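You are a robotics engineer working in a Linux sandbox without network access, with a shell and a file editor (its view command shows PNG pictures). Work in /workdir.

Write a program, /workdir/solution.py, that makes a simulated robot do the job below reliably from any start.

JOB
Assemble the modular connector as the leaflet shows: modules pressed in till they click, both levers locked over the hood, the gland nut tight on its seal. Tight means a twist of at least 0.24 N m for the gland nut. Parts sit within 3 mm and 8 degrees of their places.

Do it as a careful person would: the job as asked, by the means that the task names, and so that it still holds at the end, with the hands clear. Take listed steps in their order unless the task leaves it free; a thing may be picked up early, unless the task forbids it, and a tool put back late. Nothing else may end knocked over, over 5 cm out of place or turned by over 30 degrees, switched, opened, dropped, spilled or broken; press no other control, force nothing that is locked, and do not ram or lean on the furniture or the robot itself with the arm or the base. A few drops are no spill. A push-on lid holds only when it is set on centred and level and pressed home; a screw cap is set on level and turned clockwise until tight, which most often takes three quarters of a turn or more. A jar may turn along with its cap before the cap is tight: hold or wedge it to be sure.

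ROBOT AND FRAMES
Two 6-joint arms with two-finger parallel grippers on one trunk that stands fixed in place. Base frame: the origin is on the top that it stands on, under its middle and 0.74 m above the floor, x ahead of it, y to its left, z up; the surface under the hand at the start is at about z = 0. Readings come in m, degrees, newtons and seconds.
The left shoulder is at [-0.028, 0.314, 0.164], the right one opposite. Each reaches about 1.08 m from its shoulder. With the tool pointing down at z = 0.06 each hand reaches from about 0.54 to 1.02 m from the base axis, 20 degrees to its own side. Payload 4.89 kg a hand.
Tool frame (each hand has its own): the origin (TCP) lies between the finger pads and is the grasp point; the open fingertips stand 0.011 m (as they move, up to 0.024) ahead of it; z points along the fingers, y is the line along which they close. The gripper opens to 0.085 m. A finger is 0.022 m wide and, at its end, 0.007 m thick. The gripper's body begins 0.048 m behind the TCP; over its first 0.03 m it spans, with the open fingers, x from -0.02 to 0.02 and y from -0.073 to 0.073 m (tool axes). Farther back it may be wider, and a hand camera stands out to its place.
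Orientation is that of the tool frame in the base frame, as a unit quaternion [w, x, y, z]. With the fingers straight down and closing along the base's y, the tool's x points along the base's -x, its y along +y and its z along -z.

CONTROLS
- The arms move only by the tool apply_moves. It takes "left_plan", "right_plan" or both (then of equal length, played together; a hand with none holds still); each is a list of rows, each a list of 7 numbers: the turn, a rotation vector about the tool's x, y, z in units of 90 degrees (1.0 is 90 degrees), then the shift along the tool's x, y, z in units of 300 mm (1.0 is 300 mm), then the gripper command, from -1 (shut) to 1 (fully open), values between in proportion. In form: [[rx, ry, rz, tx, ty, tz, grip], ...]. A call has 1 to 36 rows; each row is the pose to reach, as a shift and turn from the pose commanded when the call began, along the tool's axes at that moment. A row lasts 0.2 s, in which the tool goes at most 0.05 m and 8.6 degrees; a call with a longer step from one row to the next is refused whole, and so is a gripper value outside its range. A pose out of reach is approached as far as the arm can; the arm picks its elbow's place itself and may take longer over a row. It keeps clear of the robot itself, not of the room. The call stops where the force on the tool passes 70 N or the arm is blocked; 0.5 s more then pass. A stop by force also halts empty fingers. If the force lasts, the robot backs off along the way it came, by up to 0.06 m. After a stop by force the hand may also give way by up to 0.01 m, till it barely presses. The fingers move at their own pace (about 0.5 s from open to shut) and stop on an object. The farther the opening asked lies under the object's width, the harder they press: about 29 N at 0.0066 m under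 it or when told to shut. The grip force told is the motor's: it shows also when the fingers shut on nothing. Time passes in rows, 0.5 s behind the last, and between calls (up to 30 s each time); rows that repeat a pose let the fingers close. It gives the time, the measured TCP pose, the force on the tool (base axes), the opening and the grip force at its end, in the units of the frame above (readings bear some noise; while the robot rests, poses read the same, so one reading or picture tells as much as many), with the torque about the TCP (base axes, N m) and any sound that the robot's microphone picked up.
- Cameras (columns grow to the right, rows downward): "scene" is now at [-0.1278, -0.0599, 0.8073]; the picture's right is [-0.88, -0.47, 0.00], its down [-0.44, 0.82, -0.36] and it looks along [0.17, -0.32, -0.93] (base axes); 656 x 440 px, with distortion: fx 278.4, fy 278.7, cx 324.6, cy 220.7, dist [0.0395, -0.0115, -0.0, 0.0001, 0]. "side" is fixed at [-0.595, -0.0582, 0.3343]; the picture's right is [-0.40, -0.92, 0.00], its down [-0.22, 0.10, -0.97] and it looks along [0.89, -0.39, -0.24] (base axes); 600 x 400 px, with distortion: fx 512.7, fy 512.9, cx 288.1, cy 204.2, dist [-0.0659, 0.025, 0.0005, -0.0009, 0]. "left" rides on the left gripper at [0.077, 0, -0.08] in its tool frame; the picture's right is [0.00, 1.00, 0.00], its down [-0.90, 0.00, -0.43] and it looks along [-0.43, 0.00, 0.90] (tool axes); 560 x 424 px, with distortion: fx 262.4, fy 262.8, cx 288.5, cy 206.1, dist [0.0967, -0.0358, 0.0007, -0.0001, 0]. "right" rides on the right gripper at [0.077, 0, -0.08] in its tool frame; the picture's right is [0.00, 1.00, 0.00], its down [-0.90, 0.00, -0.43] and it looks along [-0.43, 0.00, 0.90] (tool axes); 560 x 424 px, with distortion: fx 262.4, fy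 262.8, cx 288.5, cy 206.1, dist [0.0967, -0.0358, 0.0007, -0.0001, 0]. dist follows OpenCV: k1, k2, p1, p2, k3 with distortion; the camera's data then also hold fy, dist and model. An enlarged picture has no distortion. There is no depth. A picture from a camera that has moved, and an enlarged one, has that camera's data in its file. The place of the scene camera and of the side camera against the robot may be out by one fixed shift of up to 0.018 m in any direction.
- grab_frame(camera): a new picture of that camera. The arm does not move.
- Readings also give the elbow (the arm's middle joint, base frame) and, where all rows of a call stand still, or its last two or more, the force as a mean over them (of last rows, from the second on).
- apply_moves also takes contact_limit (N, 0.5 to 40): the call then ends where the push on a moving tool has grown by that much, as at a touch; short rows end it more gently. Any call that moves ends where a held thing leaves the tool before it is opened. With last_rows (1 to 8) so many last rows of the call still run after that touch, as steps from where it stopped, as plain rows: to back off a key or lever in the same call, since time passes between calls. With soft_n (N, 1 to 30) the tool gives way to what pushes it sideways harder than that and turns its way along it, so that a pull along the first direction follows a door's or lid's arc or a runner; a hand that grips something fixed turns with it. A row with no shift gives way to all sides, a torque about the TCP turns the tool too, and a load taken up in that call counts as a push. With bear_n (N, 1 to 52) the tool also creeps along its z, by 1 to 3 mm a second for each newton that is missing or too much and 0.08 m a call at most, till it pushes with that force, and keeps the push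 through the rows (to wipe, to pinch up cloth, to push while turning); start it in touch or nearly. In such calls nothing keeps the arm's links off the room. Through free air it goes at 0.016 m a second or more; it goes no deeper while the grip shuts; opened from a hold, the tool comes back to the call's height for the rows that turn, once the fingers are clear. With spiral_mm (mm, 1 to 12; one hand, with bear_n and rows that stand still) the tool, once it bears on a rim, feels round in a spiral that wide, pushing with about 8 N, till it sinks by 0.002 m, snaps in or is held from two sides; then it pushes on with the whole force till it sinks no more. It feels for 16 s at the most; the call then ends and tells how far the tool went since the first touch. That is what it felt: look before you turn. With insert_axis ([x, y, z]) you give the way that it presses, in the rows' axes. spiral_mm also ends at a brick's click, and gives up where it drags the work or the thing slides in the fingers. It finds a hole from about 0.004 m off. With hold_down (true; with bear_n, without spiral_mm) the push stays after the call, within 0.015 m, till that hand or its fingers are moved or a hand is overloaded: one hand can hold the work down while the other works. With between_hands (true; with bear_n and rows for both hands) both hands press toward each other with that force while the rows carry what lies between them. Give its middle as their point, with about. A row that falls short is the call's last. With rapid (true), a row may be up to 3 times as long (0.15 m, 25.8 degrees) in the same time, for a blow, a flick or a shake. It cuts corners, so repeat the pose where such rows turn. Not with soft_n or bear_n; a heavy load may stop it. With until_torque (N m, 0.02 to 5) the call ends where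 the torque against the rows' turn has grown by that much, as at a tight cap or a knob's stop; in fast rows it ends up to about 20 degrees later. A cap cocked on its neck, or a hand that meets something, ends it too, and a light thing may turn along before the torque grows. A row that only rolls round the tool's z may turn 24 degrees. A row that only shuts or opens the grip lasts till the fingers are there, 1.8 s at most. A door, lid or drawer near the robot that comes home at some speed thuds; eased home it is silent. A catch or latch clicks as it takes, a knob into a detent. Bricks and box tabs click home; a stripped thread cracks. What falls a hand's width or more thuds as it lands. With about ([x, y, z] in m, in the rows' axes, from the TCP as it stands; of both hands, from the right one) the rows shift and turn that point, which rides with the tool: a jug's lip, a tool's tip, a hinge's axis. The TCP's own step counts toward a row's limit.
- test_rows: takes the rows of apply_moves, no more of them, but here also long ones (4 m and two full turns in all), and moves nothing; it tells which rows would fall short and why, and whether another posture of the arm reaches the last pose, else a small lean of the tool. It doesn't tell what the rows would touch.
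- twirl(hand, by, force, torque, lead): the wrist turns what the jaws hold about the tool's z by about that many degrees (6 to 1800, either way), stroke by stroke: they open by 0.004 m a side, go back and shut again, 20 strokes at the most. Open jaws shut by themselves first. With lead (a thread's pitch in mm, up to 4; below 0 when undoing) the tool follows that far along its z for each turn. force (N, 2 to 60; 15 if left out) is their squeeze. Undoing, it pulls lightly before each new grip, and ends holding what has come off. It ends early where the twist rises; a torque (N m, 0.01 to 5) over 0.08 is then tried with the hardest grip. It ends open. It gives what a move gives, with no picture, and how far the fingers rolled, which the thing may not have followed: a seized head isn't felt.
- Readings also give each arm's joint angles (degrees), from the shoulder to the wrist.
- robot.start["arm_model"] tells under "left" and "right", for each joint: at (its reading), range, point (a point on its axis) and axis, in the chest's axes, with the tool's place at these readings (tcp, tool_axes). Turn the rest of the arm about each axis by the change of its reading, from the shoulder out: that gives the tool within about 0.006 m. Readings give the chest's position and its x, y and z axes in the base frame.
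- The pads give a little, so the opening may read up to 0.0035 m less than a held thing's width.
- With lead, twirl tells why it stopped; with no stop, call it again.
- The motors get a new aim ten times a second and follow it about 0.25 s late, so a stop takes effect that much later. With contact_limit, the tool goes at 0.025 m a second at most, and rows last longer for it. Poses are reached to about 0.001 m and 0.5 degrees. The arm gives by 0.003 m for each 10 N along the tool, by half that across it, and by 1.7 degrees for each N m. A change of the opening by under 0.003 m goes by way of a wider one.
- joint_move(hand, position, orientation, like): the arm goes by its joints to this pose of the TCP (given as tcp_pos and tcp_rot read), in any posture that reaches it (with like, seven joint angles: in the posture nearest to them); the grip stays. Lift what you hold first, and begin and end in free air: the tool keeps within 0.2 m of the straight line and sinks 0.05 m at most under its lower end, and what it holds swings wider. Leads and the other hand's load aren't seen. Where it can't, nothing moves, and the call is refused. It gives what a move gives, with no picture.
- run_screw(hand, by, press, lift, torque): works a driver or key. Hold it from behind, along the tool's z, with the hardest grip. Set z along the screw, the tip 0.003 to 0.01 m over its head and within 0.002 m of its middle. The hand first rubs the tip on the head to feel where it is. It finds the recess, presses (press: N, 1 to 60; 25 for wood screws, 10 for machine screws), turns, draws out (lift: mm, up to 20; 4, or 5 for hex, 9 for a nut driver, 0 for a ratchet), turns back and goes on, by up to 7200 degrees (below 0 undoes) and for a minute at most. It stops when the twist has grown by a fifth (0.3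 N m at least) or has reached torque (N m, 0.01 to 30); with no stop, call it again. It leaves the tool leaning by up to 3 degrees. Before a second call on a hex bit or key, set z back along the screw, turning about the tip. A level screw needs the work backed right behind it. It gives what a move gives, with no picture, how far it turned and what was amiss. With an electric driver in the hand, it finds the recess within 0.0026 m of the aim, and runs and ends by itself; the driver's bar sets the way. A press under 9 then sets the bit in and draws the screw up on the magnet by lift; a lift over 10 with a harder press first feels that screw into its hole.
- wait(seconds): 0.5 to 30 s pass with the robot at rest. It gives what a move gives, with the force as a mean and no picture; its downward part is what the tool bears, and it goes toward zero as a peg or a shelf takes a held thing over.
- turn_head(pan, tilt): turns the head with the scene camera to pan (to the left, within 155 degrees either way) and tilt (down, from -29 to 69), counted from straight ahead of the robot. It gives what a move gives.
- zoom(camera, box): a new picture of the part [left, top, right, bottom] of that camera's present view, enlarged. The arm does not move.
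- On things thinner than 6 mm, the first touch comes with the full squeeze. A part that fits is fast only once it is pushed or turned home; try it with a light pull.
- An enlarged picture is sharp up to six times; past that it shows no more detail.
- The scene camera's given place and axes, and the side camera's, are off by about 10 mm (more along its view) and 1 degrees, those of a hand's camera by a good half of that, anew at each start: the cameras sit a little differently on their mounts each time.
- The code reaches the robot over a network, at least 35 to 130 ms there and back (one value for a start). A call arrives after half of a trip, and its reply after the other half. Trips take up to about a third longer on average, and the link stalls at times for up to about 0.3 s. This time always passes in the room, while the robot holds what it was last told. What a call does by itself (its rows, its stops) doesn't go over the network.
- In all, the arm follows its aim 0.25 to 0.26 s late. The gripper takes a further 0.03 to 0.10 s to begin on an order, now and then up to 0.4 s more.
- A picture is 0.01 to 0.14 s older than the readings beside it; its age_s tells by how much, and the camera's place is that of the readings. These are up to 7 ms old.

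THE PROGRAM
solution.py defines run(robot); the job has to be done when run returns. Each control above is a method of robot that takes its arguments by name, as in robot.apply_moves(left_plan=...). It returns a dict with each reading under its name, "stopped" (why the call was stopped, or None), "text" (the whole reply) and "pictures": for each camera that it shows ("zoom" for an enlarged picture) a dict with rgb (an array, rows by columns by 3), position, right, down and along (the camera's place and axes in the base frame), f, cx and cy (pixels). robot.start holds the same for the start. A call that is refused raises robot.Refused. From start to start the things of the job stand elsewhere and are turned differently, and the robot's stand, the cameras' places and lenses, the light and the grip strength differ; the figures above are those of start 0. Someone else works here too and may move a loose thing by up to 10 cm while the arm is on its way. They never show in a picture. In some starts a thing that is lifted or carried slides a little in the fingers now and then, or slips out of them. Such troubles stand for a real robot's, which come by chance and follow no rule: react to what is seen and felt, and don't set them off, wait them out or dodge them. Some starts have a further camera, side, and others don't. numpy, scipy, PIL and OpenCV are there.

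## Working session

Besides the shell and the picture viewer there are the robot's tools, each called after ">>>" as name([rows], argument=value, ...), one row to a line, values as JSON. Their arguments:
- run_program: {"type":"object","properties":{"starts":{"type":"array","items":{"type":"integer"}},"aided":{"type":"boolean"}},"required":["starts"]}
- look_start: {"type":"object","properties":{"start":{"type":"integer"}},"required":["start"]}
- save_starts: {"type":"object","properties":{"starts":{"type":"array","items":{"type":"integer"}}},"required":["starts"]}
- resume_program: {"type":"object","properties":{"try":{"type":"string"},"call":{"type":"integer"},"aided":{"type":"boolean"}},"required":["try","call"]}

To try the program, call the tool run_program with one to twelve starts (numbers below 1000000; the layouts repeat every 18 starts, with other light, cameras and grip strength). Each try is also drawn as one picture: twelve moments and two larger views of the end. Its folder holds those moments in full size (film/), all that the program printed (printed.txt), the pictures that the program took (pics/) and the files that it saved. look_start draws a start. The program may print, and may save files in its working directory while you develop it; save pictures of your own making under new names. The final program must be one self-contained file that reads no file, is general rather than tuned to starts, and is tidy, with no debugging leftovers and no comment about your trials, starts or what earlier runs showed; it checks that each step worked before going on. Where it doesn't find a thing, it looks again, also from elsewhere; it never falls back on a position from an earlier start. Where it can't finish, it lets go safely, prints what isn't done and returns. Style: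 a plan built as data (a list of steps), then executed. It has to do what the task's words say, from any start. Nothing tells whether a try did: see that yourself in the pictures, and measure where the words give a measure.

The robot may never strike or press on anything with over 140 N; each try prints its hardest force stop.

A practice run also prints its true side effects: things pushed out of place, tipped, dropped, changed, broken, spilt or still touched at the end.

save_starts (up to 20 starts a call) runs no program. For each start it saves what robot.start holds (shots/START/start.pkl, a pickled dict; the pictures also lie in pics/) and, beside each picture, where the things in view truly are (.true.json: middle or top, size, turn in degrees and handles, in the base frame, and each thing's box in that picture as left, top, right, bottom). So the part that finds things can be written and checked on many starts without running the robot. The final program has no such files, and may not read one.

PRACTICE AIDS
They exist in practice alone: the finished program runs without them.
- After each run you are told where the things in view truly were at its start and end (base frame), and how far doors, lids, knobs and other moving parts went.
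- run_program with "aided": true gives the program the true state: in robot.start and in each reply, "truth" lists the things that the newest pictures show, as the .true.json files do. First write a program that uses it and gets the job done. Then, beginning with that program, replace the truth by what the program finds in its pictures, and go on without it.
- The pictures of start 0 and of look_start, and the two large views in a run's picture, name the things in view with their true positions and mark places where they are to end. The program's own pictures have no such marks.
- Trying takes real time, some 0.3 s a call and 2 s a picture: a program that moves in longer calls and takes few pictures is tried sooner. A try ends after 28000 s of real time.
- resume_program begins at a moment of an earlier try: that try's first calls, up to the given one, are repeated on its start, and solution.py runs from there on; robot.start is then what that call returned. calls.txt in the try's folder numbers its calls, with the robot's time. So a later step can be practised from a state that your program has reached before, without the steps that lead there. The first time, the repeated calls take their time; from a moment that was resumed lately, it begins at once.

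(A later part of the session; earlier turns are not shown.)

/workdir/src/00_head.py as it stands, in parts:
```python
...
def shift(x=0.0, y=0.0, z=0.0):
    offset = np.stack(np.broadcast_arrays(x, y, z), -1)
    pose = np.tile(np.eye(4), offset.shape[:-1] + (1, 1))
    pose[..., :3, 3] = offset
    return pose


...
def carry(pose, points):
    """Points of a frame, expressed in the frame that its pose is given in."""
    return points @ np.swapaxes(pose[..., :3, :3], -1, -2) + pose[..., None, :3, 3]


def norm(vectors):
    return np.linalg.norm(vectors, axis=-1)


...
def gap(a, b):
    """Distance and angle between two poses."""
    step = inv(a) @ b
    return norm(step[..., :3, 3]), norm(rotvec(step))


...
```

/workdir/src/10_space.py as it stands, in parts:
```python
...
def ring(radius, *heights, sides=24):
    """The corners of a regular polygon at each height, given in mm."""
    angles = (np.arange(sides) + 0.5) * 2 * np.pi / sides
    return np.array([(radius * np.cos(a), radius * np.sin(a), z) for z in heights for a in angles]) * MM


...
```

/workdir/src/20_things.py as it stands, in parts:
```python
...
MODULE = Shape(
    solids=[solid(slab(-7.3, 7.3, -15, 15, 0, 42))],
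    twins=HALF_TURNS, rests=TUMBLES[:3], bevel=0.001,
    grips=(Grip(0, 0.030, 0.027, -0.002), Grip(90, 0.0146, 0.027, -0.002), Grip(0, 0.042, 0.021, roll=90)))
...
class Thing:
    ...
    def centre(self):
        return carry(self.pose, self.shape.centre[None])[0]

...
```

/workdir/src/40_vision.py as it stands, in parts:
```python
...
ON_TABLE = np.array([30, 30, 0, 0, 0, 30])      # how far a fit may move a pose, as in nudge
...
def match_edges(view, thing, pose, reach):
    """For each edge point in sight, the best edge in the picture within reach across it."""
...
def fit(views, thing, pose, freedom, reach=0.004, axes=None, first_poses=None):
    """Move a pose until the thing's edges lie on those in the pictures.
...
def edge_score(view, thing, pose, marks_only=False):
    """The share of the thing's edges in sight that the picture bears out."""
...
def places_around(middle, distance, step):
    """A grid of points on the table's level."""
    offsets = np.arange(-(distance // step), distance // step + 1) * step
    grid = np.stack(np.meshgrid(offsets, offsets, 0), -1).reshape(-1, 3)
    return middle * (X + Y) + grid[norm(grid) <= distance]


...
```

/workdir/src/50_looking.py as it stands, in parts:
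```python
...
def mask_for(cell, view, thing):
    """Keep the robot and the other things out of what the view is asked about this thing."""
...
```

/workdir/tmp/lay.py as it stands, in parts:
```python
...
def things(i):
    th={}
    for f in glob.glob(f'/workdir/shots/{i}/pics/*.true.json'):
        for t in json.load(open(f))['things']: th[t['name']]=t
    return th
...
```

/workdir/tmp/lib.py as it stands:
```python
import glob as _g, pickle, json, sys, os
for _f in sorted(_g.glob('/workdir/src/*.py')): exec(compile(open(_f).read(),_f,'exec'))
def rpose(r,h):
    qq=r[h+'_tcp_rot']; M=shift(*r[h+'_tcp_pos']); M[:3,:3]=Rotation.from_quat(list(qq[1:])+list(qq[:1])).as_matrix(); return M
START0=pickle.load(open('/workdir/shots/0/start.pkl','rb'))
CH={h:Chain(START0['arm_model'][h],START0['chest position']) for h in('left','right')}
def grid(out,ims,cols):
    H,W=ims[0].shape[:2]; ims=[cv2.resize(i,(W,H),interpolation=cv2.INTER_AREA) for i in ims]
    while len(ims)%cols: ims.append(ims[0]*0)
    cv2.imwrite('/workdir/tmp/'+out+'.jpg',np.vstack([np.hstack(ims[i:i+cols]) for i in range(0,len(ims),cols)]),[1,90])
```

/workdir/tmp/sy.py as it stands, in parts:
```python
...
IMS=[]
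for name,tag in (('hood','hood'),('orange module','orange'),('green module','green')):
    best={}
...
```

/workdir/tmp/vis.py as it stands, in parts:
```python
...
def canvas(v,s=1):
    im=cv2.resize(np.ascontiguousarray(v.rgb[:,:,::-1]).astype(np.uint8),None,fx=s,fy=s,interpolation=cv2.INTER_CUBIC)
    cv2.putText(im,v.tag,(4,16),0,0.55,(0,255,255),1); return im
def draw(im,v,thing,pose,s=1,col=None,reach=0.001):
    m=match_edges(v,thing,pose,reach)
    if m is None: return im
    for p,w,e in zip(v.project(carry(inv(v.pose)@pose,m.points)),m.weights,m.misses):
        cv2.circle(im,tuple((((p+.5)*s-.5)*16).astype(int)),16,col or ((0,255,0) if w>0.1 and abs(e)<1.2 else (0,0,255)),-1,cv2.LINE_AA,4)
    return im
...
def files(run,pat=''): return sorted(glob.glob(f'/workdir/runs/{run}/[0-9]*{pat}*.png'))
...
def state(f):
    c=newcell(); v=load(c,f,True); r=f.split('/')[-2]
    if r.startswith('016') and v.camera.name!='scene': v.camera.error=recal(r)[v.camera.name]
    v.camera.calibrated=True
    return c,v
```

```bash
cd /workdir/tmp; cat > c1.py <<'EOF'
from vis import *
import sys
from multiprocessing import Pool
def one(f):
    c,v=state(f); h=c.housing
    if 'seal' in f or 'nut' in f: h=c.things['hood']
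    mask_for(c,v,h)
    t=time.process_time()
    p0=fit([v],h.close_up,h.pose,ON_TABLE/10,0.004); s0=edge_score(v,h,p0)
    t=time.process_time()-t
    best=[]
    for off in ring(3,0,sides=6):
        p=fit([v],h.close_up,shift(*off)@h.pose,ON_TABLE/10,0.003); best.append((edge_score(v,h,p),p))
    s,p=max(best,key=lambda x:x[0])
    return f"{v.tag:32s} before {edge_score(v,h,h.pose):.2f} fit {s0:.2f} {(p0-h.pose)[:2,3]*1e3} multi {s:.2f} {(p-h.pose)[:2,3]*1e3} t {t:.2f}", gap(p,p0)[0], gap(p0,h.pose)[0]
fs=[f for r in ['033*','026*','025*'] for pat in ['lock_le','fetch','check_s','go_over'] for f in files(r,pat)]
print(len(fs))
with Pool(4) as P:
    for s,d,d0 in P.imap(one,fs):
        if d>0.0006 or d0>0.0013: print(s)
EOF
nproc; time python3 c1.py
```

```text
2
345
start205/237_lock_le_            before 0.52 fit 0.87 [-0.48 -1.  ] multi 0.91 [ 0.78 -1.81] t 0.01
start207/282_lock_le_            before 1.00 fit 0.96 [ 2.18 -1.32] multi 1.00 [ 0.57 -0.14] t 0.01
start207/290_lock_le_            before 0.86 fit 0.81 [-0.12 -0.26] multi 0.84 [-1.22  0.68] t 0.01
start209/253_lock_le_            before 0.38 fit 0.97 [1.36 0.02] multi 0.97 [1.37 0.03] t 0.01
start210/169_lock_le_            before 0.75 fit 0.74 [ 0.14 -0.34] multi 0.85 [ 0.25 -2.4 ] t 0.01
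start210/177_lock_le_            before 0.66 fit 1.00 [ 0.04 -1.79] multi 1.00 [ 0.04 -1.79] t 0.01
start211/265_lock_le_            before 0.58 fit 0.78 [-0.99 -0.4 ] multi 0.99 [2.17 1.7 ] t 0.01
start211/284_lock_le_            before 0.40 fit 0.84 [-0.86  0.56] multi 0.98 [2.21 2.61] t 0.01
start211/303_lock_le_            before 0.19 fit 0.83 [-1.04  0.45] multi 0.98 [1.78 2.32] t 0.01
start211/311_lock_le_            before 0.74 fit 1.00 [2.28 0.84] multi 1.00 [2.28 0.84] t 0.01
start201/198_fetch_hood          before 0.72 fit 0.92 [0.09 1.14] multi 0.98 [-0.61  0.29] t 0.01
start202/194_fetch_green         before 0.88 fit 0.89 [-0.38 -0.04] multi 0.96 [0.1  0.49] t 0.01
start203/239_fetch_seal          before 0.74 fit 0.71 [0.14 0.02] multi 0.58 [-0.58 -0.83] t 0.01
start204/092_fetch_orange        before 0.45 fit 0.98 [-1.35 -0.39] multi 0.98 [-1.35 -0.39] t 0.01
start206/132_fetch_blue          before 0.83 fit 0.95 [-0.04 -0.16] multi 0.98 [-0.17  0.96] t 0.01
start206/189_fetch_seal          before 0.57 fit 0.81 [-0.04  0.81] multi 0.69 [-0.14  1.99] t 0.01
start207/201_fetch_orange        before 0.93 fit 0.95 [ 1.13 -0.58] multi 0.97 [-0.07  0.28] t 0.01
start207/223_fetch_green         before 0.72 fit 0.94 [-1.26  0.75] multi 0.94 [-1.27  0.76] t 0.01
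start207/246_fetch_blue          before 0.74 fit 0.79 [-0.11 -0.3 ] multi 0.82 [ 1.44 -1.42] t 0.01
start207/268_fetch_hood          before 0.90 fit 0.92 [-0.41  0.76] multi 1.00 [0.35 0.09] t 0.01
start207/307_fetch_seal          before 0.61 fit 0.82 [-1.41  1.03] multi 0.82 [-1.53  1.1 ] t 0.01
start208/202_fetch_green         before 0.89 fit 0.90 [-0.15 -0.56] multi 0.97 [-1.46 -2.21] t 0.01
start208/246_fetch_hood          before 0.77 fit 0.96 [-1.04 -0.24] multi 1.00 [-2.19 -1.86] t 0.01
start209/288_fetch_nut           before 0.59 fit 0.79 [0.65 0.48] multi 0.60 [1.4 0.9] t 0.01
start210/160_fetch_hood          before 0.61 fit 0.96 [0.18 0.86] multi 0.98 [ 0.39 -1.34] t 0.01
start210/195_fetch_seal          before 0.36 fit 0.71 [-0.87  1.02] multi 0.68 [-0.85  1.67] t 0.01
start211/256_fetch_hood          before 0.84 fit 0.96 [-0.6   0.42] multi 0.96 [1.55 1.82] t 0.01
start211/329_fetch_seal          before 0.78 fit 0.81 [0.01 0.26] multi 0.68 [-1.13 -0.6 ] t 0.01
start200/192_check_s_seal        before 0.73 fit 0.73 [-0.25 -0.24] multi 0.65 [-0.82  0.6 ] t 0.01
start201/205_check_s_hood        before 0.90 fit 0.94 [ 0.29 -0.11] multi 0.97 [-0.49 -0.91] t 0.01
start201/240_check_s_seal        before 0.76 fit 0.75 [0.16 0.04] multi 0.60 [1.21 1.2 ] t 0.01
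start206/196_check_s_seal        before 0.79 fit 0.84 [-0.36  0.06] multi 0.80 [-1.05  0.06] t 0.01
start207/275_check_s_hood        before 0.79 fit 0.88 [-0.13  0.4 ] multi 0.99 [ 0.87 -0.33] t 0.01
start209/277_check_s_seal        before 0.72 fit 0.72 [-0.4  -0.18] multi 0.73 [0.11 0.53] t 0.01
start210/167_check_s_hood        before 0.82 fit 0.85 [-0.06  0.31] multi 1.00 [ 0.07 -2.02] t 0.01
start210/202_check_s_seal        before 0.68 fit 0.67 [-0.13 -0.03] multi 0.55 [-0.8   1.03] t 0.01
start211/263_check_s_hood        before 0.86 fit 0.85 [-0.01  0.27] multi 1.00 [2.02 1.62] t 0.01
start211/336_check_s_seal        before 0.79 fit 0.79 [-0.14 -0.09] multi 0.74 [-1.42 -1.06] t 0.01
start110/198_lock_le_            before 0.82 fit 0.97 [ 0.03 -0.94] multi 1.00 [0.08 1.38] t 0.01
start112/245_lock_le_            before 0.58 fit 0.70 [ 0.69 -0.05] multi 0.94 [1.83 1.76] t 0.01
start113/242_lock_le_            before 0.82 fit 0.85 [-0.09 -0.36] multi 0.88 [-1.   -1.35] t 0.01
start114/224_lock_le_            before 0.63 fit 0.85 [-0.63 -0.51] multi 0.94 [-0.59  0.95] t 0.01
start145/196_lock_le_            before 0.69 fit 1.00 [-1.21 -0.65] multi 1.00 [-1.21 -0.64] t 0.01
start103/232_fetch_blue          before 0.80 fit 0.80 [ 0.3  -0.17] multi 0.93 [-2.26 -1.87] t 0.01
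start103/289_fetch_seal          before 0.78 fit 0.82 [0.23 0.33] multi 0.65 [-1.05 -0.39] t 0.01
start103/308_fetch_nut           before 0.70 fit 0.81 [-0.49 -0.  ] multi 0.55 [-1.36  0.9 ] t 0.01
start110/094_fetch_grey          before 0.72 fit 0.85 [ 1.2  -0.55] multi 0.96 [1.98 0.02] t 0.01
start110/181_fetch_hood          before 0.33 fit 0.94 [-1.37 -0.09] multi 1.00 [-1.36  2.33] t 0.01
start110/234_fetch_nut           before 0.43 fit 0.66 [-0.59  1.37] multi 0.67 [-0.64  1.36] t 0.01
start111/222_fetch_hood          before 0.67 fit 0.98 [0.71 0.79] multi 1.00 [-0.87 -0.92] t 0.01
start111/256_fetch_seal          before 0.66 fit 0.86 [-0.14  0.53] multi 0.67 [0.75 1.34] t 0.01
start111/274_fetch_nut           before 0.82 fit 0.82 [0.12 0.12] multi 0.60 [2.59 2.61] t 0.01
start112/164_fetch_orange        before 0.80 fit 0.87 [-0.92 -0.31] multi 0.98 [0.04 0.67] t 0.01
start112/186_fetch_green         before 0.84 fit 0.90 [-0.32 -0.4 ] multi 0.99 [1.06 1.05] t 0.01
start112/208_fetch_blue          before 0.83 fit 0.87 [-0.1  -0.19] multi 0.99 [1.75 1.79] t 0.01
start112/231_fetch_hood          before 0.82 fit 0.94 [0.39 0.64] multi 1.00 [1.42 1.73] t 0.01
start112/270_fetch_seal          before 0.41 fit 0.80 [ 1.1  -1.54] multi 0.86 [ 1.25 -1.59] t 0.01
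start113/137_fetch_grey          before 0.62 fit 0.98 [0.84 1.36] multi 0.98 [0.84 1.36] t 0.01
start113/259_fetch_seal          before 0.74 fit 0.79 [-0.    0.39] multi 0.54 [0.53 1.72] t 0.01
start114/084_fetch_grey          before 0.07 fit 0.12 [-2.33  0.63] multi 0.14 [-2.21  1.66] t 0.01
start114/245_fetch_seal          before 0.71 fit 0.80 [-0.    0.41] multi 0.70 [-0.02  1.29] t 0.01
start127/221_fetch_seal          before 0.70 fit 0.70 [ 0.01 -0.16] multi 0.58 [2.39 2.09] t 0.01
start127/239_fetch_nut           before 0.68 fit 0.76 [-0.03  0.43] multi 0.55 [2.47 2.71] t 0.01
start145/121_fetch_orange        before 0.95 fit 0.94 [-0.37 -0.73] multi 0.97 [ 0.3  -0.04] t 0.01
start145/143_fetch_green         before 0.72 fit 0.95 [0.63 1.25] multi 0.96 [0.61 1.26] t 0.01
start145/187_fetch_hood          before 0.76 fit 0.88 [0.51 0.12] multi 1.00 [-0.23 -0.55] t 0.01
start145/242_fetch_seal          before 0.73 fit 0.82 [0.51 0.63] multi 0.65 [-1.09 -1.1 ] t 0.01
start103/262_check_s_hood        before 0.93 fit 0.91 [ 0.09 -0.21] multi 1.00 [-0.83 -0.81] t 0.01
start109/226_check_s_seal        before 0.74 fit 0.84 [-0.15 -0.45] multi 0.62 [-1.49 -1.79] t 0.01
start110/223_check_s_seal        before 0.82 fit 0.86 [0.01 0.24] multi 0.80 [-0.59  0.18] t 0.01
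start111/263_check_s_seal        before 0.83 fit 0.81 [0.04 0.11] multi 0.61 [-1.34 -1.15] t 0.01
start112/238_check_s_hood        before 0.87 fit 0.89 [-0.12 -0.24] multi 1.00 [0.93 0.86] t 0.01
start113/232_check_s_hood        before 0.91 fit 0.91 [-0.22 -0.  ] multi 1.00 [-1.06 -0.94] t 0.01
start127/228_check_s_seal        before 0.65 fit 0.71 [-0.03 -0.21] multi 0.62 [1.44 1.2 ] t 0.01
start145/194_check_s_hood        before 0.88 fit 0.91 [0.7  0.56] multi 1.00 [-0.24 -0.39] t 0.01
start145/249_check_s_seal        before 0.79 fit 0.85 [ 0.32 -0.13] multi 0.67 [-0.51 -1.06] t 0.01
start102/189_lock_le_            before 1.00 fit 1.00 [-0.4  -0.29] multi 1.00 [-0.49  1.81] t 0.01
start105/191_lock_le_            before 0.90 fit 0.90 [-0.02  0.19] multi 1.00 [-0.27  2.44] t 0.01
start106/236_lock_le_            before 0.55 fit 0.81 [-0.91 -0.43] multi 0.96 [1.21 1.88] t 0.01
start106/244_lock_le_            before 0.68 fit 1.00 [1.37 1.76] multi 1.00 [1.37 1.76] t 0.01
start107/152_lock_le_            before 1.00 fit 1.00 [-0.   -0.42] multi 1.00 [-0.25  1.64] t 0.01
start115/384_lock_le_            before 0.68 fit 0.86 [0.22 0.79] multi 0.95 [1.24 0.02] t 0.01
start100/228_fetch_grey          before 0.59 fit 0.86 [1.   0.05] multi 0.97 [1.92 1.2 ] t 0.01
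start100/249_fetch_orange        before 0.76 fit 0.98 [1.16 1.62] multi 0.98 [1.16 1.62] t 0.01
start100/315_fetch_hood          before 0.88 fit 1.00 [-0.48  0.04] multi 0.96 [-2.14 -1.92] t 0.01
start101/326_fetch_nut           before 0.69 fit 0.78 [0.48 0.35] multi 0.61 [1.8  1.29] t 0.01
start102/158_fetch_blue          before 0.78 fit 0.80 [ 0.04 -0.01] multi 0.91 [-0.13  3.18] t 0.01
start104/169_fetch_blue          before 0.78 fit 0.80 [0.38 0.51] multi 0.94 [ 0.35 -1.79] t 0.01
start104/245_fetch_nut           before 0.46 fit 0.73 [-0.44  1.36] multi 0.74 [-0.47  1.34] t 0.01
start106/158_fetch_orange        before 0.98 fit 0.98 [-0.06 -0.06] multi 0.93 [-0.87 -0.92] t 0.01
start106/180_fetch_green         before 0.99 fit 0.93 [-0.56 -0.7 ] multi 0.99 [0.31 0.26] t 0.01
start106/224_fetch_hood          before 0.66 fit 0.79 [-0.83 -0.68] multi 0.91 [-1.27 -1.23] t 0.01
start106/261_fetch_seal          before 0.79 fit 0.83 [-0.31  0.19] multi 0.64 [-1.3  -0.96] t 0.01
start108/206_fetch_blue          before 0.61 fit 0.77 [-0.64  0.54] multi 0.85 [ 1.37 -1.48] t 0.01
start109/098_fetch_grey          before 0.01 fit 0.07 [-1.07 -0.62] multi 0.08 [1.19 3.82] t 0.01
start117/319_fetch_seal          before 0.57 fit 0.67 [-0.54  0.02] multi 0.58 [-2.85  1.94] t 0.01
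start104/234_check_s_seal        before 0.77 fit 0.69 [ 0.  -0.3] multi 0.80 [0.02 0.81] t 0.07
start105/225_check_s_seal        before 0.79 fit 0.86 [ 0.26 -0.32] multi 0.63 [-1.19 -0.51] t 0.01
start106/230_check_s_hood        before 0.80 fit 0.89 [-0.14 -0.75] multi 1.00 [0.71 0.19] t 0.01
start115/409_check_s_seal        before 0.84 fit 0.83 [0.1  0.11] multi 0.62 [-1.72  1.13] t 0.01
real	0m19.599s
user	0m34.327s
sys	0m3.065s
```

```bash
cd /workdir/tmp; cat > c2.py <<'EOF'
from vis import *
import sys
rows=[]
for f in [files('033_start211','265_lock')[0] if 0 else '/workdir/runs/033_start211/265_lock_le_.png','/workdir/runs/025_start102/189_lock_le_.png','/workdir/runs/033_start211/256_fetch_hood.png']:
    c,v=state(f); h=c.housing
    mask_for(c,v,h)
    p0=fit([v],h.close_up,h.pose,ON_TABLE/10,0.004); s0=edge_score(v,h,p0)
    best=[]
    for off in ring(3,0,sides=6):
        p=fit([v],h.close_up,shift(*off)@h.pose,ON_TABLE/10,0.003); best.append((edge_score(v,h,p),p))
    s,p=max(best,key=lambda x:x[0])
    rows.append(np.hstack([draw(canvas(v,1.5),v,h,q,1.5) for q in (p0,p)]))
cv2.imwrite('a.jpg',np.vstack(rows))
EOF
python3 c2.py; grep -n -A22 "^HOUSING" ../src/20_things.py
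```

```text
93:HOUSING = Shape(
94-    solids=[solid(slab(-94.5, 94.5, -59.4, 59.4, 0, 9.2))],
95-    marks=[slab(-72.5, -27.5, -52.5, -37.5, 10.2), slab(-46.9, 46.9, -21.4, 21.4, 39.6)],
96-    clutter=[solid(slab(-77, 77, -29, 29, 10, 30)), solid(slab(-42, 42, -17.5, 17.5, 10, 47))]
97-    + [solid(slab(25, 72, 25, 29, 30), slab(48, 60, 25, 29, 54)).at(shift(y=y) @ half)
98-       for half, y in zip(HALF_TURNS[[0, 0, 1, 1]], (0, -0.054, 0, 0.054))],
99-    label=slab(-66, -34, -48, -42, 10))
100-PAGE = shift(0, -0.0965, 0.001) @ turn(X, 60.5)
101-LEAFLET = Shape(
102-    solids=[solid(slab(-210, 210, 0, 304, -1, 0)).at(PAGE), solid(slab(-210, 210, -94, 96.5, 0, 2))],
103-    marks=[carry(PAGE, slab(82, 192, 11, 81, 0))],
104-    clutter=[solid(slab(-209, 209, -93, 96, 2), slab(-209, 209, 52, 54, 260))],
105-    core=carry(PAGE, np.array([(x, y, 0) for x in range(-190, 191, 38) for y in (20, 70, 120)]) * MM))
106-BOARD = Shape(
107-    solids=[solid(slab(-88, 88, -34, 34, 0, 8))],
108-    clutter=[solid(slab(-80, 80, -14, 14, 8, 18))],
109-    twins=HALF_TURNS)
110-MODULE = Shape(
111-    solids=[solid(slab(-7.3, 7.3, -15, 15, 0, 42))],
112-    twins=HALF_TURNS, rests=TUMBLES[:3], bevel=0.001,
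113-    grips=(Grip(0, 0.030, 0.027, -0.002), Grip(90, 0.0146, 0.027, -0.002), Grip(0, 0.042, 0.021, roll=90)))
114-END_FOR_END = shift(z=0.042) @ DOWN
115-CONTACTS = {"grey": (3, [0], [-9, 0, 9]), "orange": (1.15, [-3, 3], range(-10, 11, 4)),      # radius, xs, ys in mm
```

View /workdir/tmp/a.jpg

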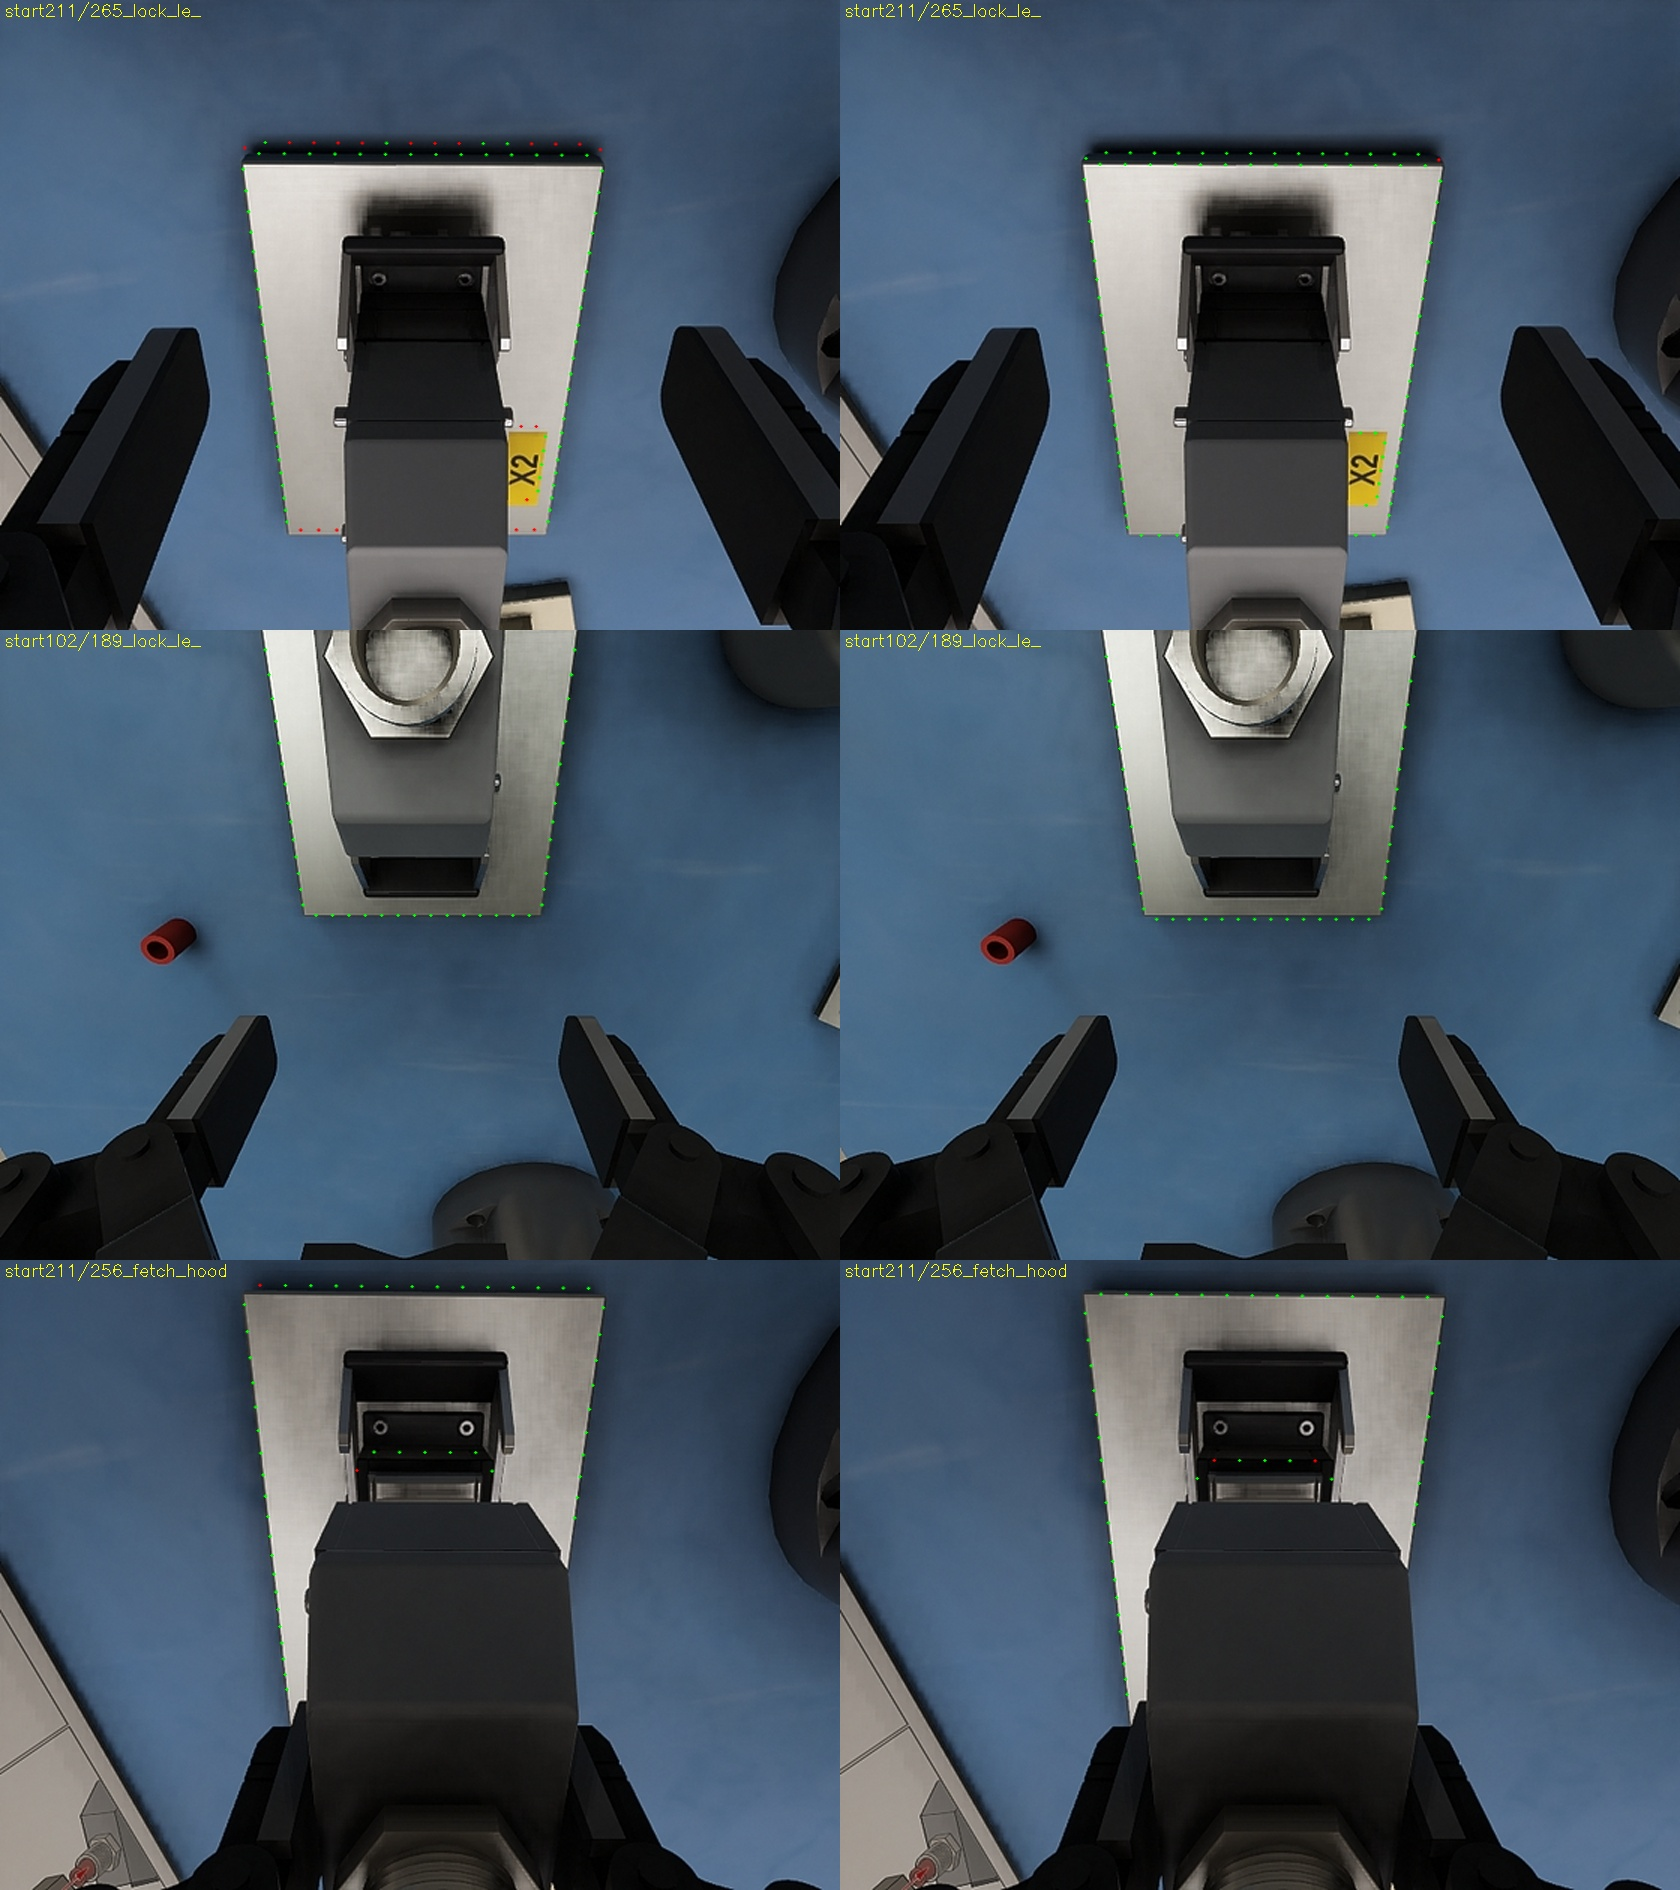

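```bash
cd /workdir/tmp; cat > c3.py <<'EOF'
from vis import *
import sys
from multiprocessing import Pool
def strength(view, thing, pose):
    match = match_edges(view, thing, pose, 0.001)
    if match is None: return 0.0
    tolerance = max(1.2, 0.0006 * view.f / gap(view.pose, pose)[0])
    return (match.weights * (abs(match.misses) < tolerance)).mean()
def old(v,h,P): return fit([v],h.close_up,P,ON_TABLE/10,0.004)
def new(v,h,P):
    fits=[fit([v],h.close_up,pose,ON_TABLE/10,0.003) for pose in shift(*places_around(0*X,0.003,0.002).T)@P]
    return max(fits,key=lambda p:strength(v,h.close_up,p))
def one(f):
    c,v=state(f); h=c.housing; kind='housing'
    if 'pick' in f:
        kind=f.split('_')[-1][:-4]; h=c.things.get(kind) or c.things[kind+' module']; kind='pick '+('module' if h.shape is MODULE else kind)
    elif 'seal' in f or 'nut' in f: h=c.things['hood']; kind='hood'
    mask_for(c,v,h)
    po,pn=old(v,h,h.pose),new(v,h,h.pose)
    if edge_score(v,h,pn)<0.45: return None
    rng=np.random.default_rng(0); eo=[];en=[]
    for k in range(3):
        P=shift(*rng.normal(0,0.0012,2))@pn
        eo.append(gap(old(v,h,P),pn)[0]); en.append(gap(new(v,h,P),pn)[0])
    t=v.truth.get(h.name)
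    te=[norm(carry(p,h.shape.centre[None])[0][:2]-t['centre'][:2]) if t else np.nan for p in (po,pn)]
    return kind,v.tag,gap(po,pn)[0],eo,en,te
fs=[f for r in ['033*','032*'] for pat in ['lock_le','fetch','check_s','go_over','pick'] for f in files(r,pat)]
print(len(fs))
with Pool(2) as P: R=[r for r in P.imap(one,fs) if r]
for kind in sorted({r[0] for r in R}):
    S=[r for r in R if r[0]==kind]; q=lambda a: np.nanpercentile(np.array(a)*1e3,[50,90,97,100])
    print(kind,len(S),'\n  old-new',q([r[2] for r in S]),'\n  repeat old',q([r[3] for r in S]),'new',q([r[4] for r in S]),'\n  true old',q([r[5][0] for r in S]),'new',q([r[5][1] for r in S]))
    for r in S:
        if r[2]>0.001 and kind!='housing' or r[5][1]>0.0015: print('     ',r[1],round(r[2]*1e3,1),np.array(r[5])*1e3)
EOF
time python3 c3.py
```

```text
492
hood 61 
  old-new [0.01 0.16 0.42 0.79] 
  repeat old [0.02 0.16 0.49 0.81] new [0.03 0.17 0.31 0.67] 
  true old [0.45 0.67 1.18 1.5 ] new [0.45 0.69 0.9  1.04]
housing 177 
  old-new [0.   1.13 2.41 3.8 ] 
  repeat old [0.   0.08 1.09 1.56] new [0.   0.05 0.18 1.65] 
  true old [0.51 0.96 1.24 1.4 ] new [0.51 1.03 1.41 3.52]
      start0/375_lock_le_ 1.2 [0.64 1.7 ]
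      start0/183_fetch_grey 3.6 [0.66 3.52]
pick hood 37 
  old-new [0.02 0.11 0.18 0.27] 
  repeat old [0.01 0.1  0.16 0.25] new [0.01 0.11 0.12 0.25] 
  true old [0.43 0.83 0.94 1.  ] new [0.44 0.84 1.   1.09]
pick module 142 
  old-new [0.01 0.1  1.02 4.18] 
  repeat old [0.01 0.1  0.51 1.47] new [0.01 0.07 0.24 1.47] 
  true old [0.46 0.89 1.12 5.93] new [0.51 0.89 1.14 3.35]
      start203/071_pick_orange 2.5 [nan nan]
      start1/061_pick_grey 1.0 [0.85 0.16]
      start1/170_pick_blue 1.3 [0.34 0.94]
      start12/114_pick_orange 1.0 [0.23 0.56]
      start12/217_pick_blue 4.2 [5.93 3.35]
      start3/226_pick_blue 1.2 [0.82 0.87]
pick nut 25 
  old-new [0.03 0.26 0.32 0.36] 
  repeat old [0.04 0.24 0.32 0.36] new [0.03 0.1  0.16 0.18] 
  true old [0.69 1.15 1.2  1.22] new [0.61 1.17 1.24 1.27]
pick seal 48 
  old-new [0.05 0.19 0.25 0.28] 
  repeat old [0.04 0.19 0.26 0.29] new [0.04 0.14 0.18 0.23] 
  true old [0.59 0.86 0.93 0.96] new [0.54 0.81 0.92 0.98]
real	1m24.720s
user	2m37.859s
sys	0m4.001s
```

```bash
cd /workdir/tmp; cat > c4.py <<'EOF'
from vis import *
exec(open('c3.py').read().split('def one')[0])
rows=[]
for f in ['/workdir/runs/032_start0/183_fetch_grey.png','/workdir/runs/032_start0/375_lock_le_.png','/workdir/runs/033_start203/071_pick_orange.png']:
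    c,v=state(f); h=c.housing if 'pick' not in f else c.things['orange module']
    mask_for(c,v,h)
    ps=old(v,h,h.pose),new(v,h,h.pose); print([strength(v,h.close_up,p) for p in ps],[edge_score(v,h,p) for p in ps])
    rows.append(np.hstack([draw(canvas(v,1.5),v,h.close_up,q,1.5) for q in ps]))
cv2.imwrite('a.jpg',np.vstack(rows))
EOF
python3 c4.py
```

```text
[np.float64(0.8700120991979509), np.float64(0.8870864289235136)] [np.float64(0.9647058823529412), np.float64(0.9759036144578314)]
[np.float64(0.777017852835888), np.float64(0.787213752479753)] [np.float64(0.9042553191489362), np.float64(0.9468085106382979)]
[np.float64(0.3423226673989167), np.float64(0.6467767913570546)] [np.float64(0.6420344418757565), np.float64(0.8611111111111112)]
```

View /workdir/tmp/a.jpg

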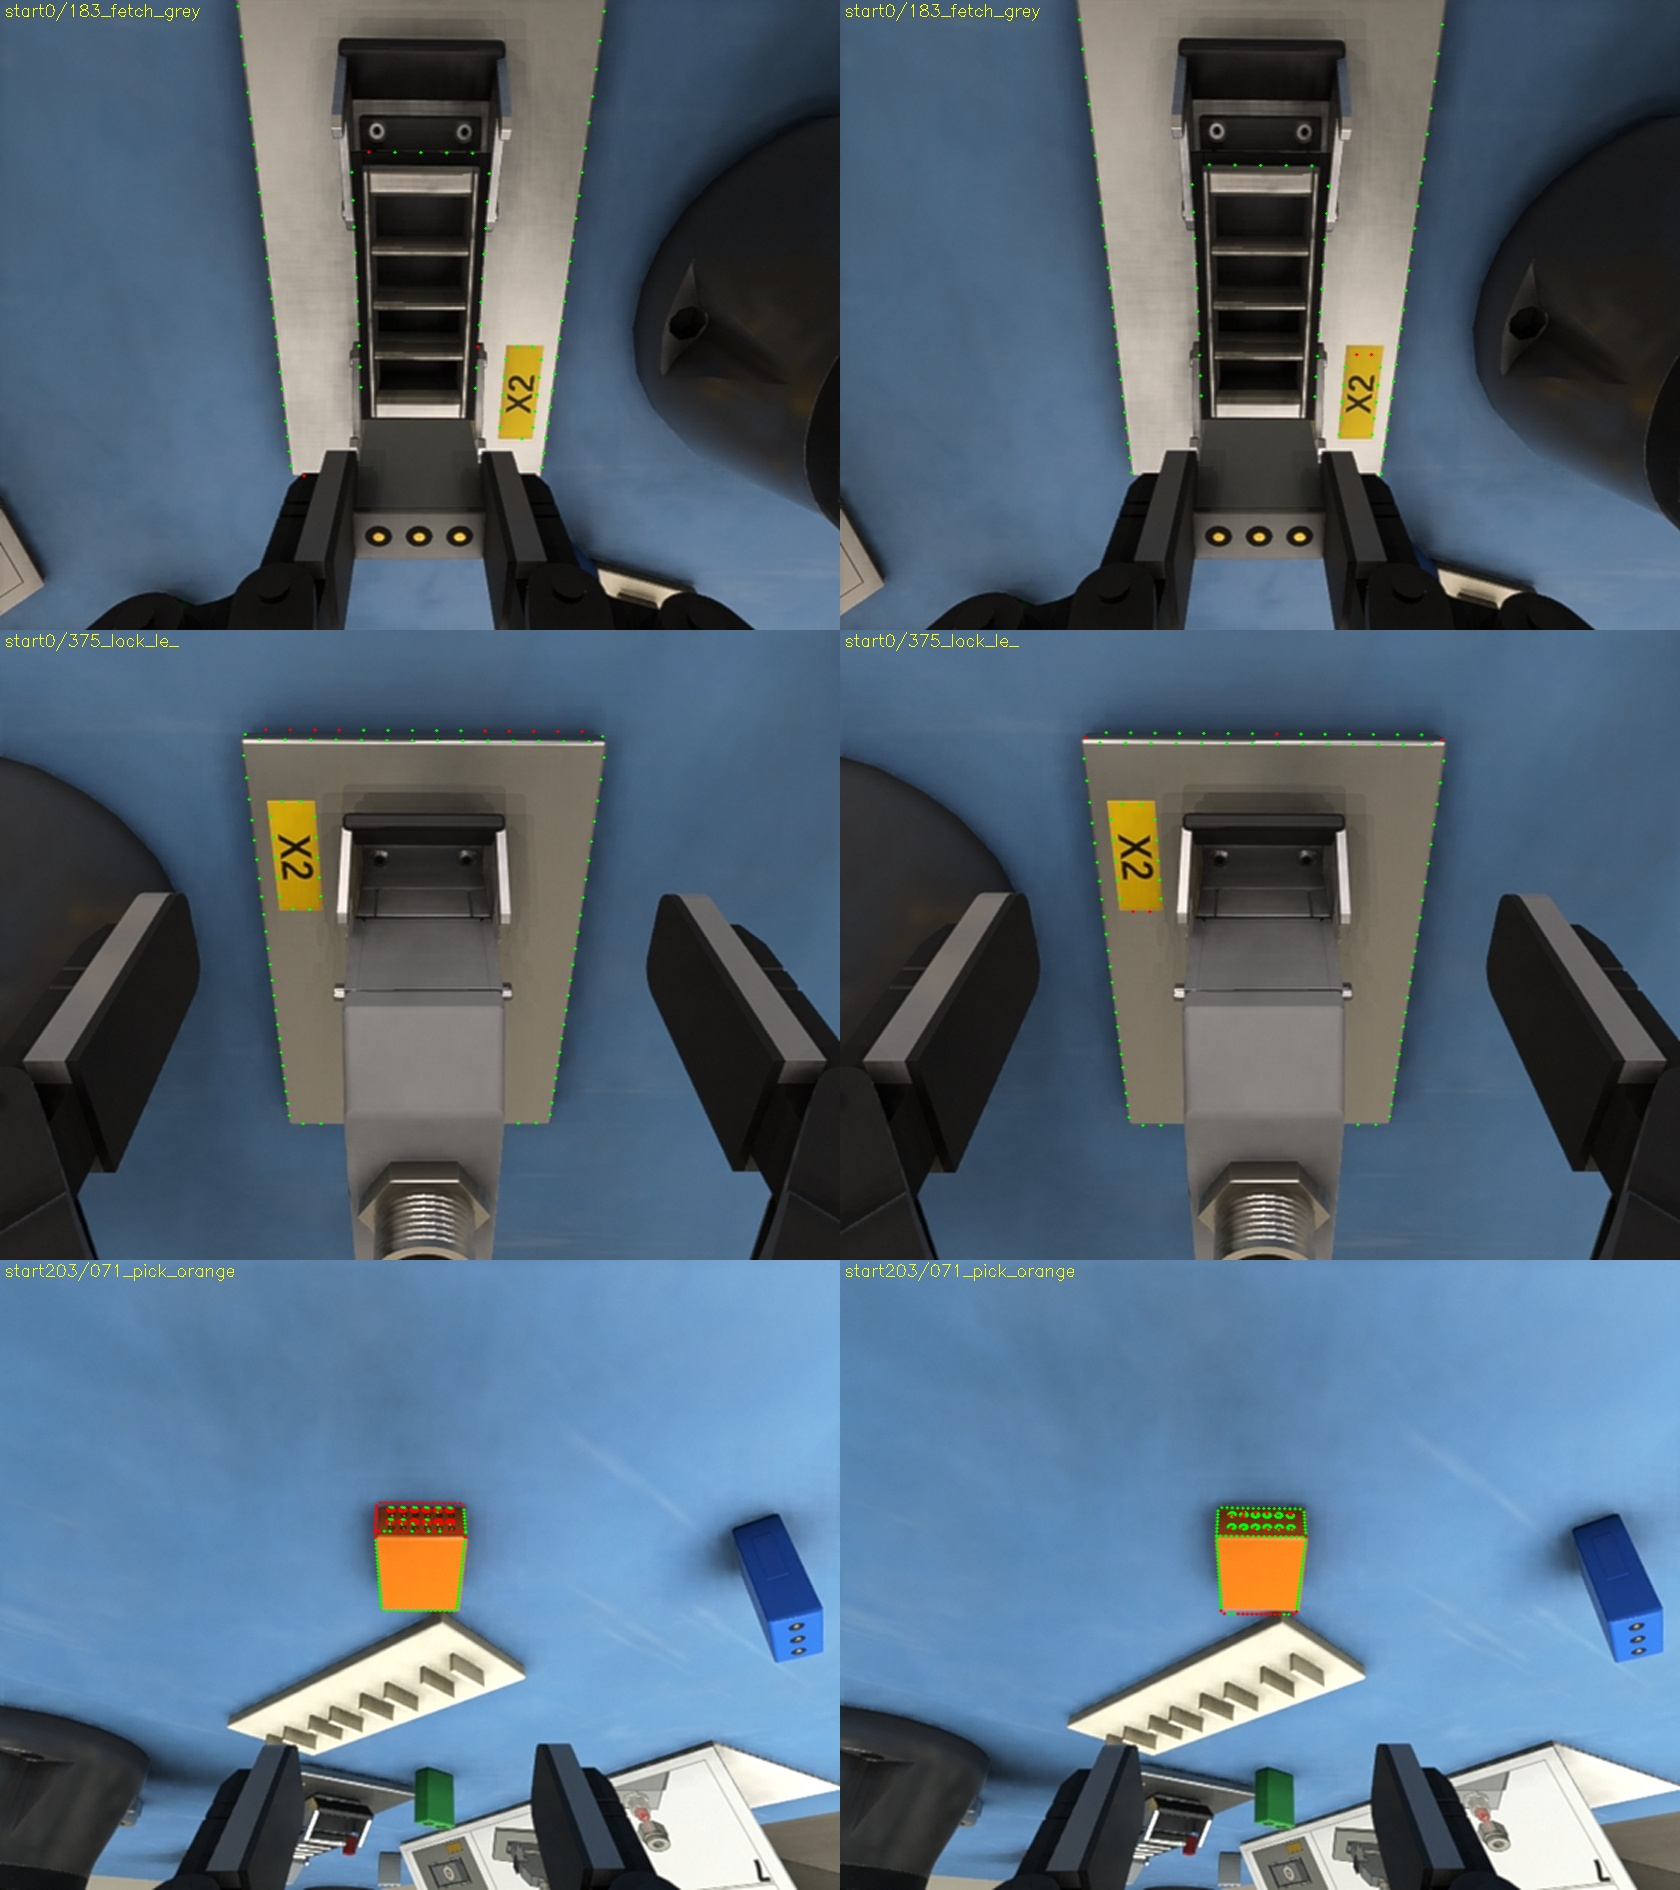

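```bash
cd /workdir/tmp; cat > c5.py <<'EOF'
exec(open('c3.py').read().split('def one')[0])
def one(f):
    c,v=state(f); h=c.housing
    if 'seal' in f or 'nut' in f: return
    mask_for(c,v,h)
    po,pn=old(v,h,h.pose),new(v,h,h.pose)
    if edge_score(v,h,pn)<0.45 or gap(po,pn)[0]<0.001: return None
    return f"{v.tag:30s} doubt {h.doubt} old {strength(v,h,po):.3f} d {gap(po,h.pose)[0]*1e3:.1f} new {strength(v,h,pn):.3f} d {gap(pn,h.pose)[0]*1e3:.1f}  gain/mm {(strength(v,h,pn)-strength(v,h,po))/gap(po,pn)[0]/1e3:.3f}"
fs=sorted(f for r in ['033*','032*','026*','025*'] for pat in ['lock_le','fetch','check_s','go_over'] for f in files(r,pat))
with Pool(2) as P:
    for r in P.imap(one,fs):
        if r: print(r)
EOF
time python3 c5.py
```

```text
start100/228_fetch_grey        doubt 0.004 old 0.760 d 1.0 new 0.888 d 2.3  gain/mm 0.087
start106/180_fetch_green       doubt 0.001 old 0.803 d 0.9 new 0.910 d 0.4  gain/mm 0.083
start106/230_check_s_hood      doubt 0.001 old 0.780 d 0.8 new 0.931 d 0.7  gain/mm 0.119
start106/236_lock_le_          doubt 0.001 old 0.689 d 1.0 new 0.845 d 2.2  gain/mm 0.050
start115/384_lock_le_          doubt 0.001 old 0.741 d 0.8 new 0.774 d 1.3  gain/mm 0.025
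start103/255_fetch_hood        doubt 0.001 old 0.802 d 1.1 new 0.818 d 0.4  gain/mm 0.014
start110/116_fetch_orange      doubt 0.001 old 0.781 d 1.0 new 0.806 d 0.6  gain/mm 0.023
start110/138_fetch_green       doubt 0.001 old 0.763 d 0.2 new 0.772 d 1.0  gain/mm 0.008
start110/181_fetch_hood        doubt 0.001 old 0.710 d 1.4 new 0.811 d 2.7  gain/mm 0.042
start110/188_check_s_hood      doubt 0.001 old 0.722 d 0.7 new 0.758 d 2.6  gain/mm 0.019
start110/198_lock_le_          doubt 0.001 old 0.787 d 0.9 new 0.842 d 1.9  gain/mm 0.032
start112/164_fetch_orange      doubt 0.001 old 0.765 d 1.0 new 0.891 d 0.7  gain/mm 0.092
start112/186_fetch_green       doubt 0.001 old 0.781 d 0.5 new 0.889 d 1.5  gain/mm 0.054
start112/208_fetch_blue        doubt 0.001 old 0.738 d 0.2 new 0.891 d 2.7  gain/mm 0.053
start112/231_fetch_hood        doubt 0.001 old 0.768 d 0.7 new 0.897 d 2.2  gain/mm 0.085
start112/238_check_s_hood      doubt 0.001 old 0.766 d 0.3 new 0.920 d 1.3  gain/mm 0.101
start112/245_lock_le_          doubt 0.001 old 0.585 d 0.7 new 0.795 d 2.6  gain/mm 0.101
start113/225_fetch_hood        doubt 0.001 old 0.790 d 1.0 new 0.813 d 0.4  gain/mm 0.021
start113/232_check_s_hood      doubt 0.001 old 0.752 d 0.2 new 0.875 d 1.4  gain/mm 0.098
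start114/224_lock_le_          doubt 0.001 old 0.711 d 0.8 new 0.746 d 1.2  gain/mm 0.023
start145/194_check_s_hood      doubt 0.001 old 0.761 d 0.9 new 0.895 d 0.5  gain/mm 0.100
start0/183_fetch_grey          doubt 0.004 old 0.870 d 0.5 new 0.887 d 3.2  gain/mm 0.005
start0/375_lock_le_            doubt 0.001 old 0.777 d 1.2 new 0.787 d 1.4  gain/mm 0.009
start11/365_check_s_hood       doubt 0.001 old 0.823 d 0.1 new 0.874 d 1.0  gain/mm 0.048
start3/386_lock_le_            doubt 0.001 old 0.719 d 0.4 new 0.782 d 1.4  gain/mm 0.039
start7/356_lock_le_            doubt 0.001 old 0.760 d 1.2 new 0.762 d 1.4  gain/mm 0.001
start201/133_fetch_orange      doubt 0.001 old 0.830 d 1.0 new 0.849 d 0.2  gain/mm 0.017
start201/198_fetch_hood        doubt 0.001 old 0.794 d 1.1 new 0.857 d 0.8  gain/mm 0.058
start201/205_check_s_hood      doubt 0.001 old 0.812 d 0.3 new 0.873 d 1.0  gain/mm 0.055
start205/237_lock_le_          doubt 0.001 old 0.711 d 1.1 new 0.724 d 2.0  gain/mm 0.008
start206/132_fetch_blue        doubt 0.001 old 0.856 d 0.2 new 0.878 d 1.0  gain/mm 0.019
start207/201_fetch_orange      doubt 0.001 old 0.818 d 1.3 new 0.892 d 0.3  gain/mm 0.050
start207/268_fetch_hood        doubt 0.001 old 0.790 d 0.9 new 0.893 d 0.4  gain/mm 0.099
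start207/275_check_s_hood      doubt 0.001 old 0.752 d 0.4 new 0.881 d 0.9  gain/mm 0.104
start207/282_lock_le_          doubt 0.001 old 0.801 d 2.6 new 0.904 d 0.6  gain/mm 0.051
start207/290_lock_le_          doubt 0.001 old 0.650 d 0.3 new 0.720 d 1.3  gain/mm 0.050
start210/160_fetch_hood        doubt 0.001 old 0.767 d 0.9 new 0.865 d 1.4  gain/mm 0.044
start210/167_check_s_hood      doubt 0.001 old 0.714 d 0.3 new 0.897 d 2.0  gain/mm 0.078
start210/169_lock_le_          doubt 0.001 old 0.641 d 0.4 new 0.761 d 2.4  gain/mm 0.058
start211/256_fetch_hood        doubt 0.004 old 0.780 d 0.7 new 0.878 d 2.4  gain/mm 0.038
start211/263_check_s_hood      doubt 0.001 old 0.727 d 0.3 new 0.919 d 2.6  gain/mm 0.079
start211/265_lock_le_          doubt 0.001 old 0.685 d 1.1 new 0.888 d 2.8  gain/mm 0.053
start211/284_lock_le_          doubt 0.004 old 0.731 d 1.0 new 0.875 d 3.4  gain/mm 0.039
start211/303_lock_le_          doubt 0.004 old 0.727 d 1.1 new 0.872 d 2.9  gain/mm 0.043
real	0m23.016s
user	0m40.337s
sys	0m3.446s
```

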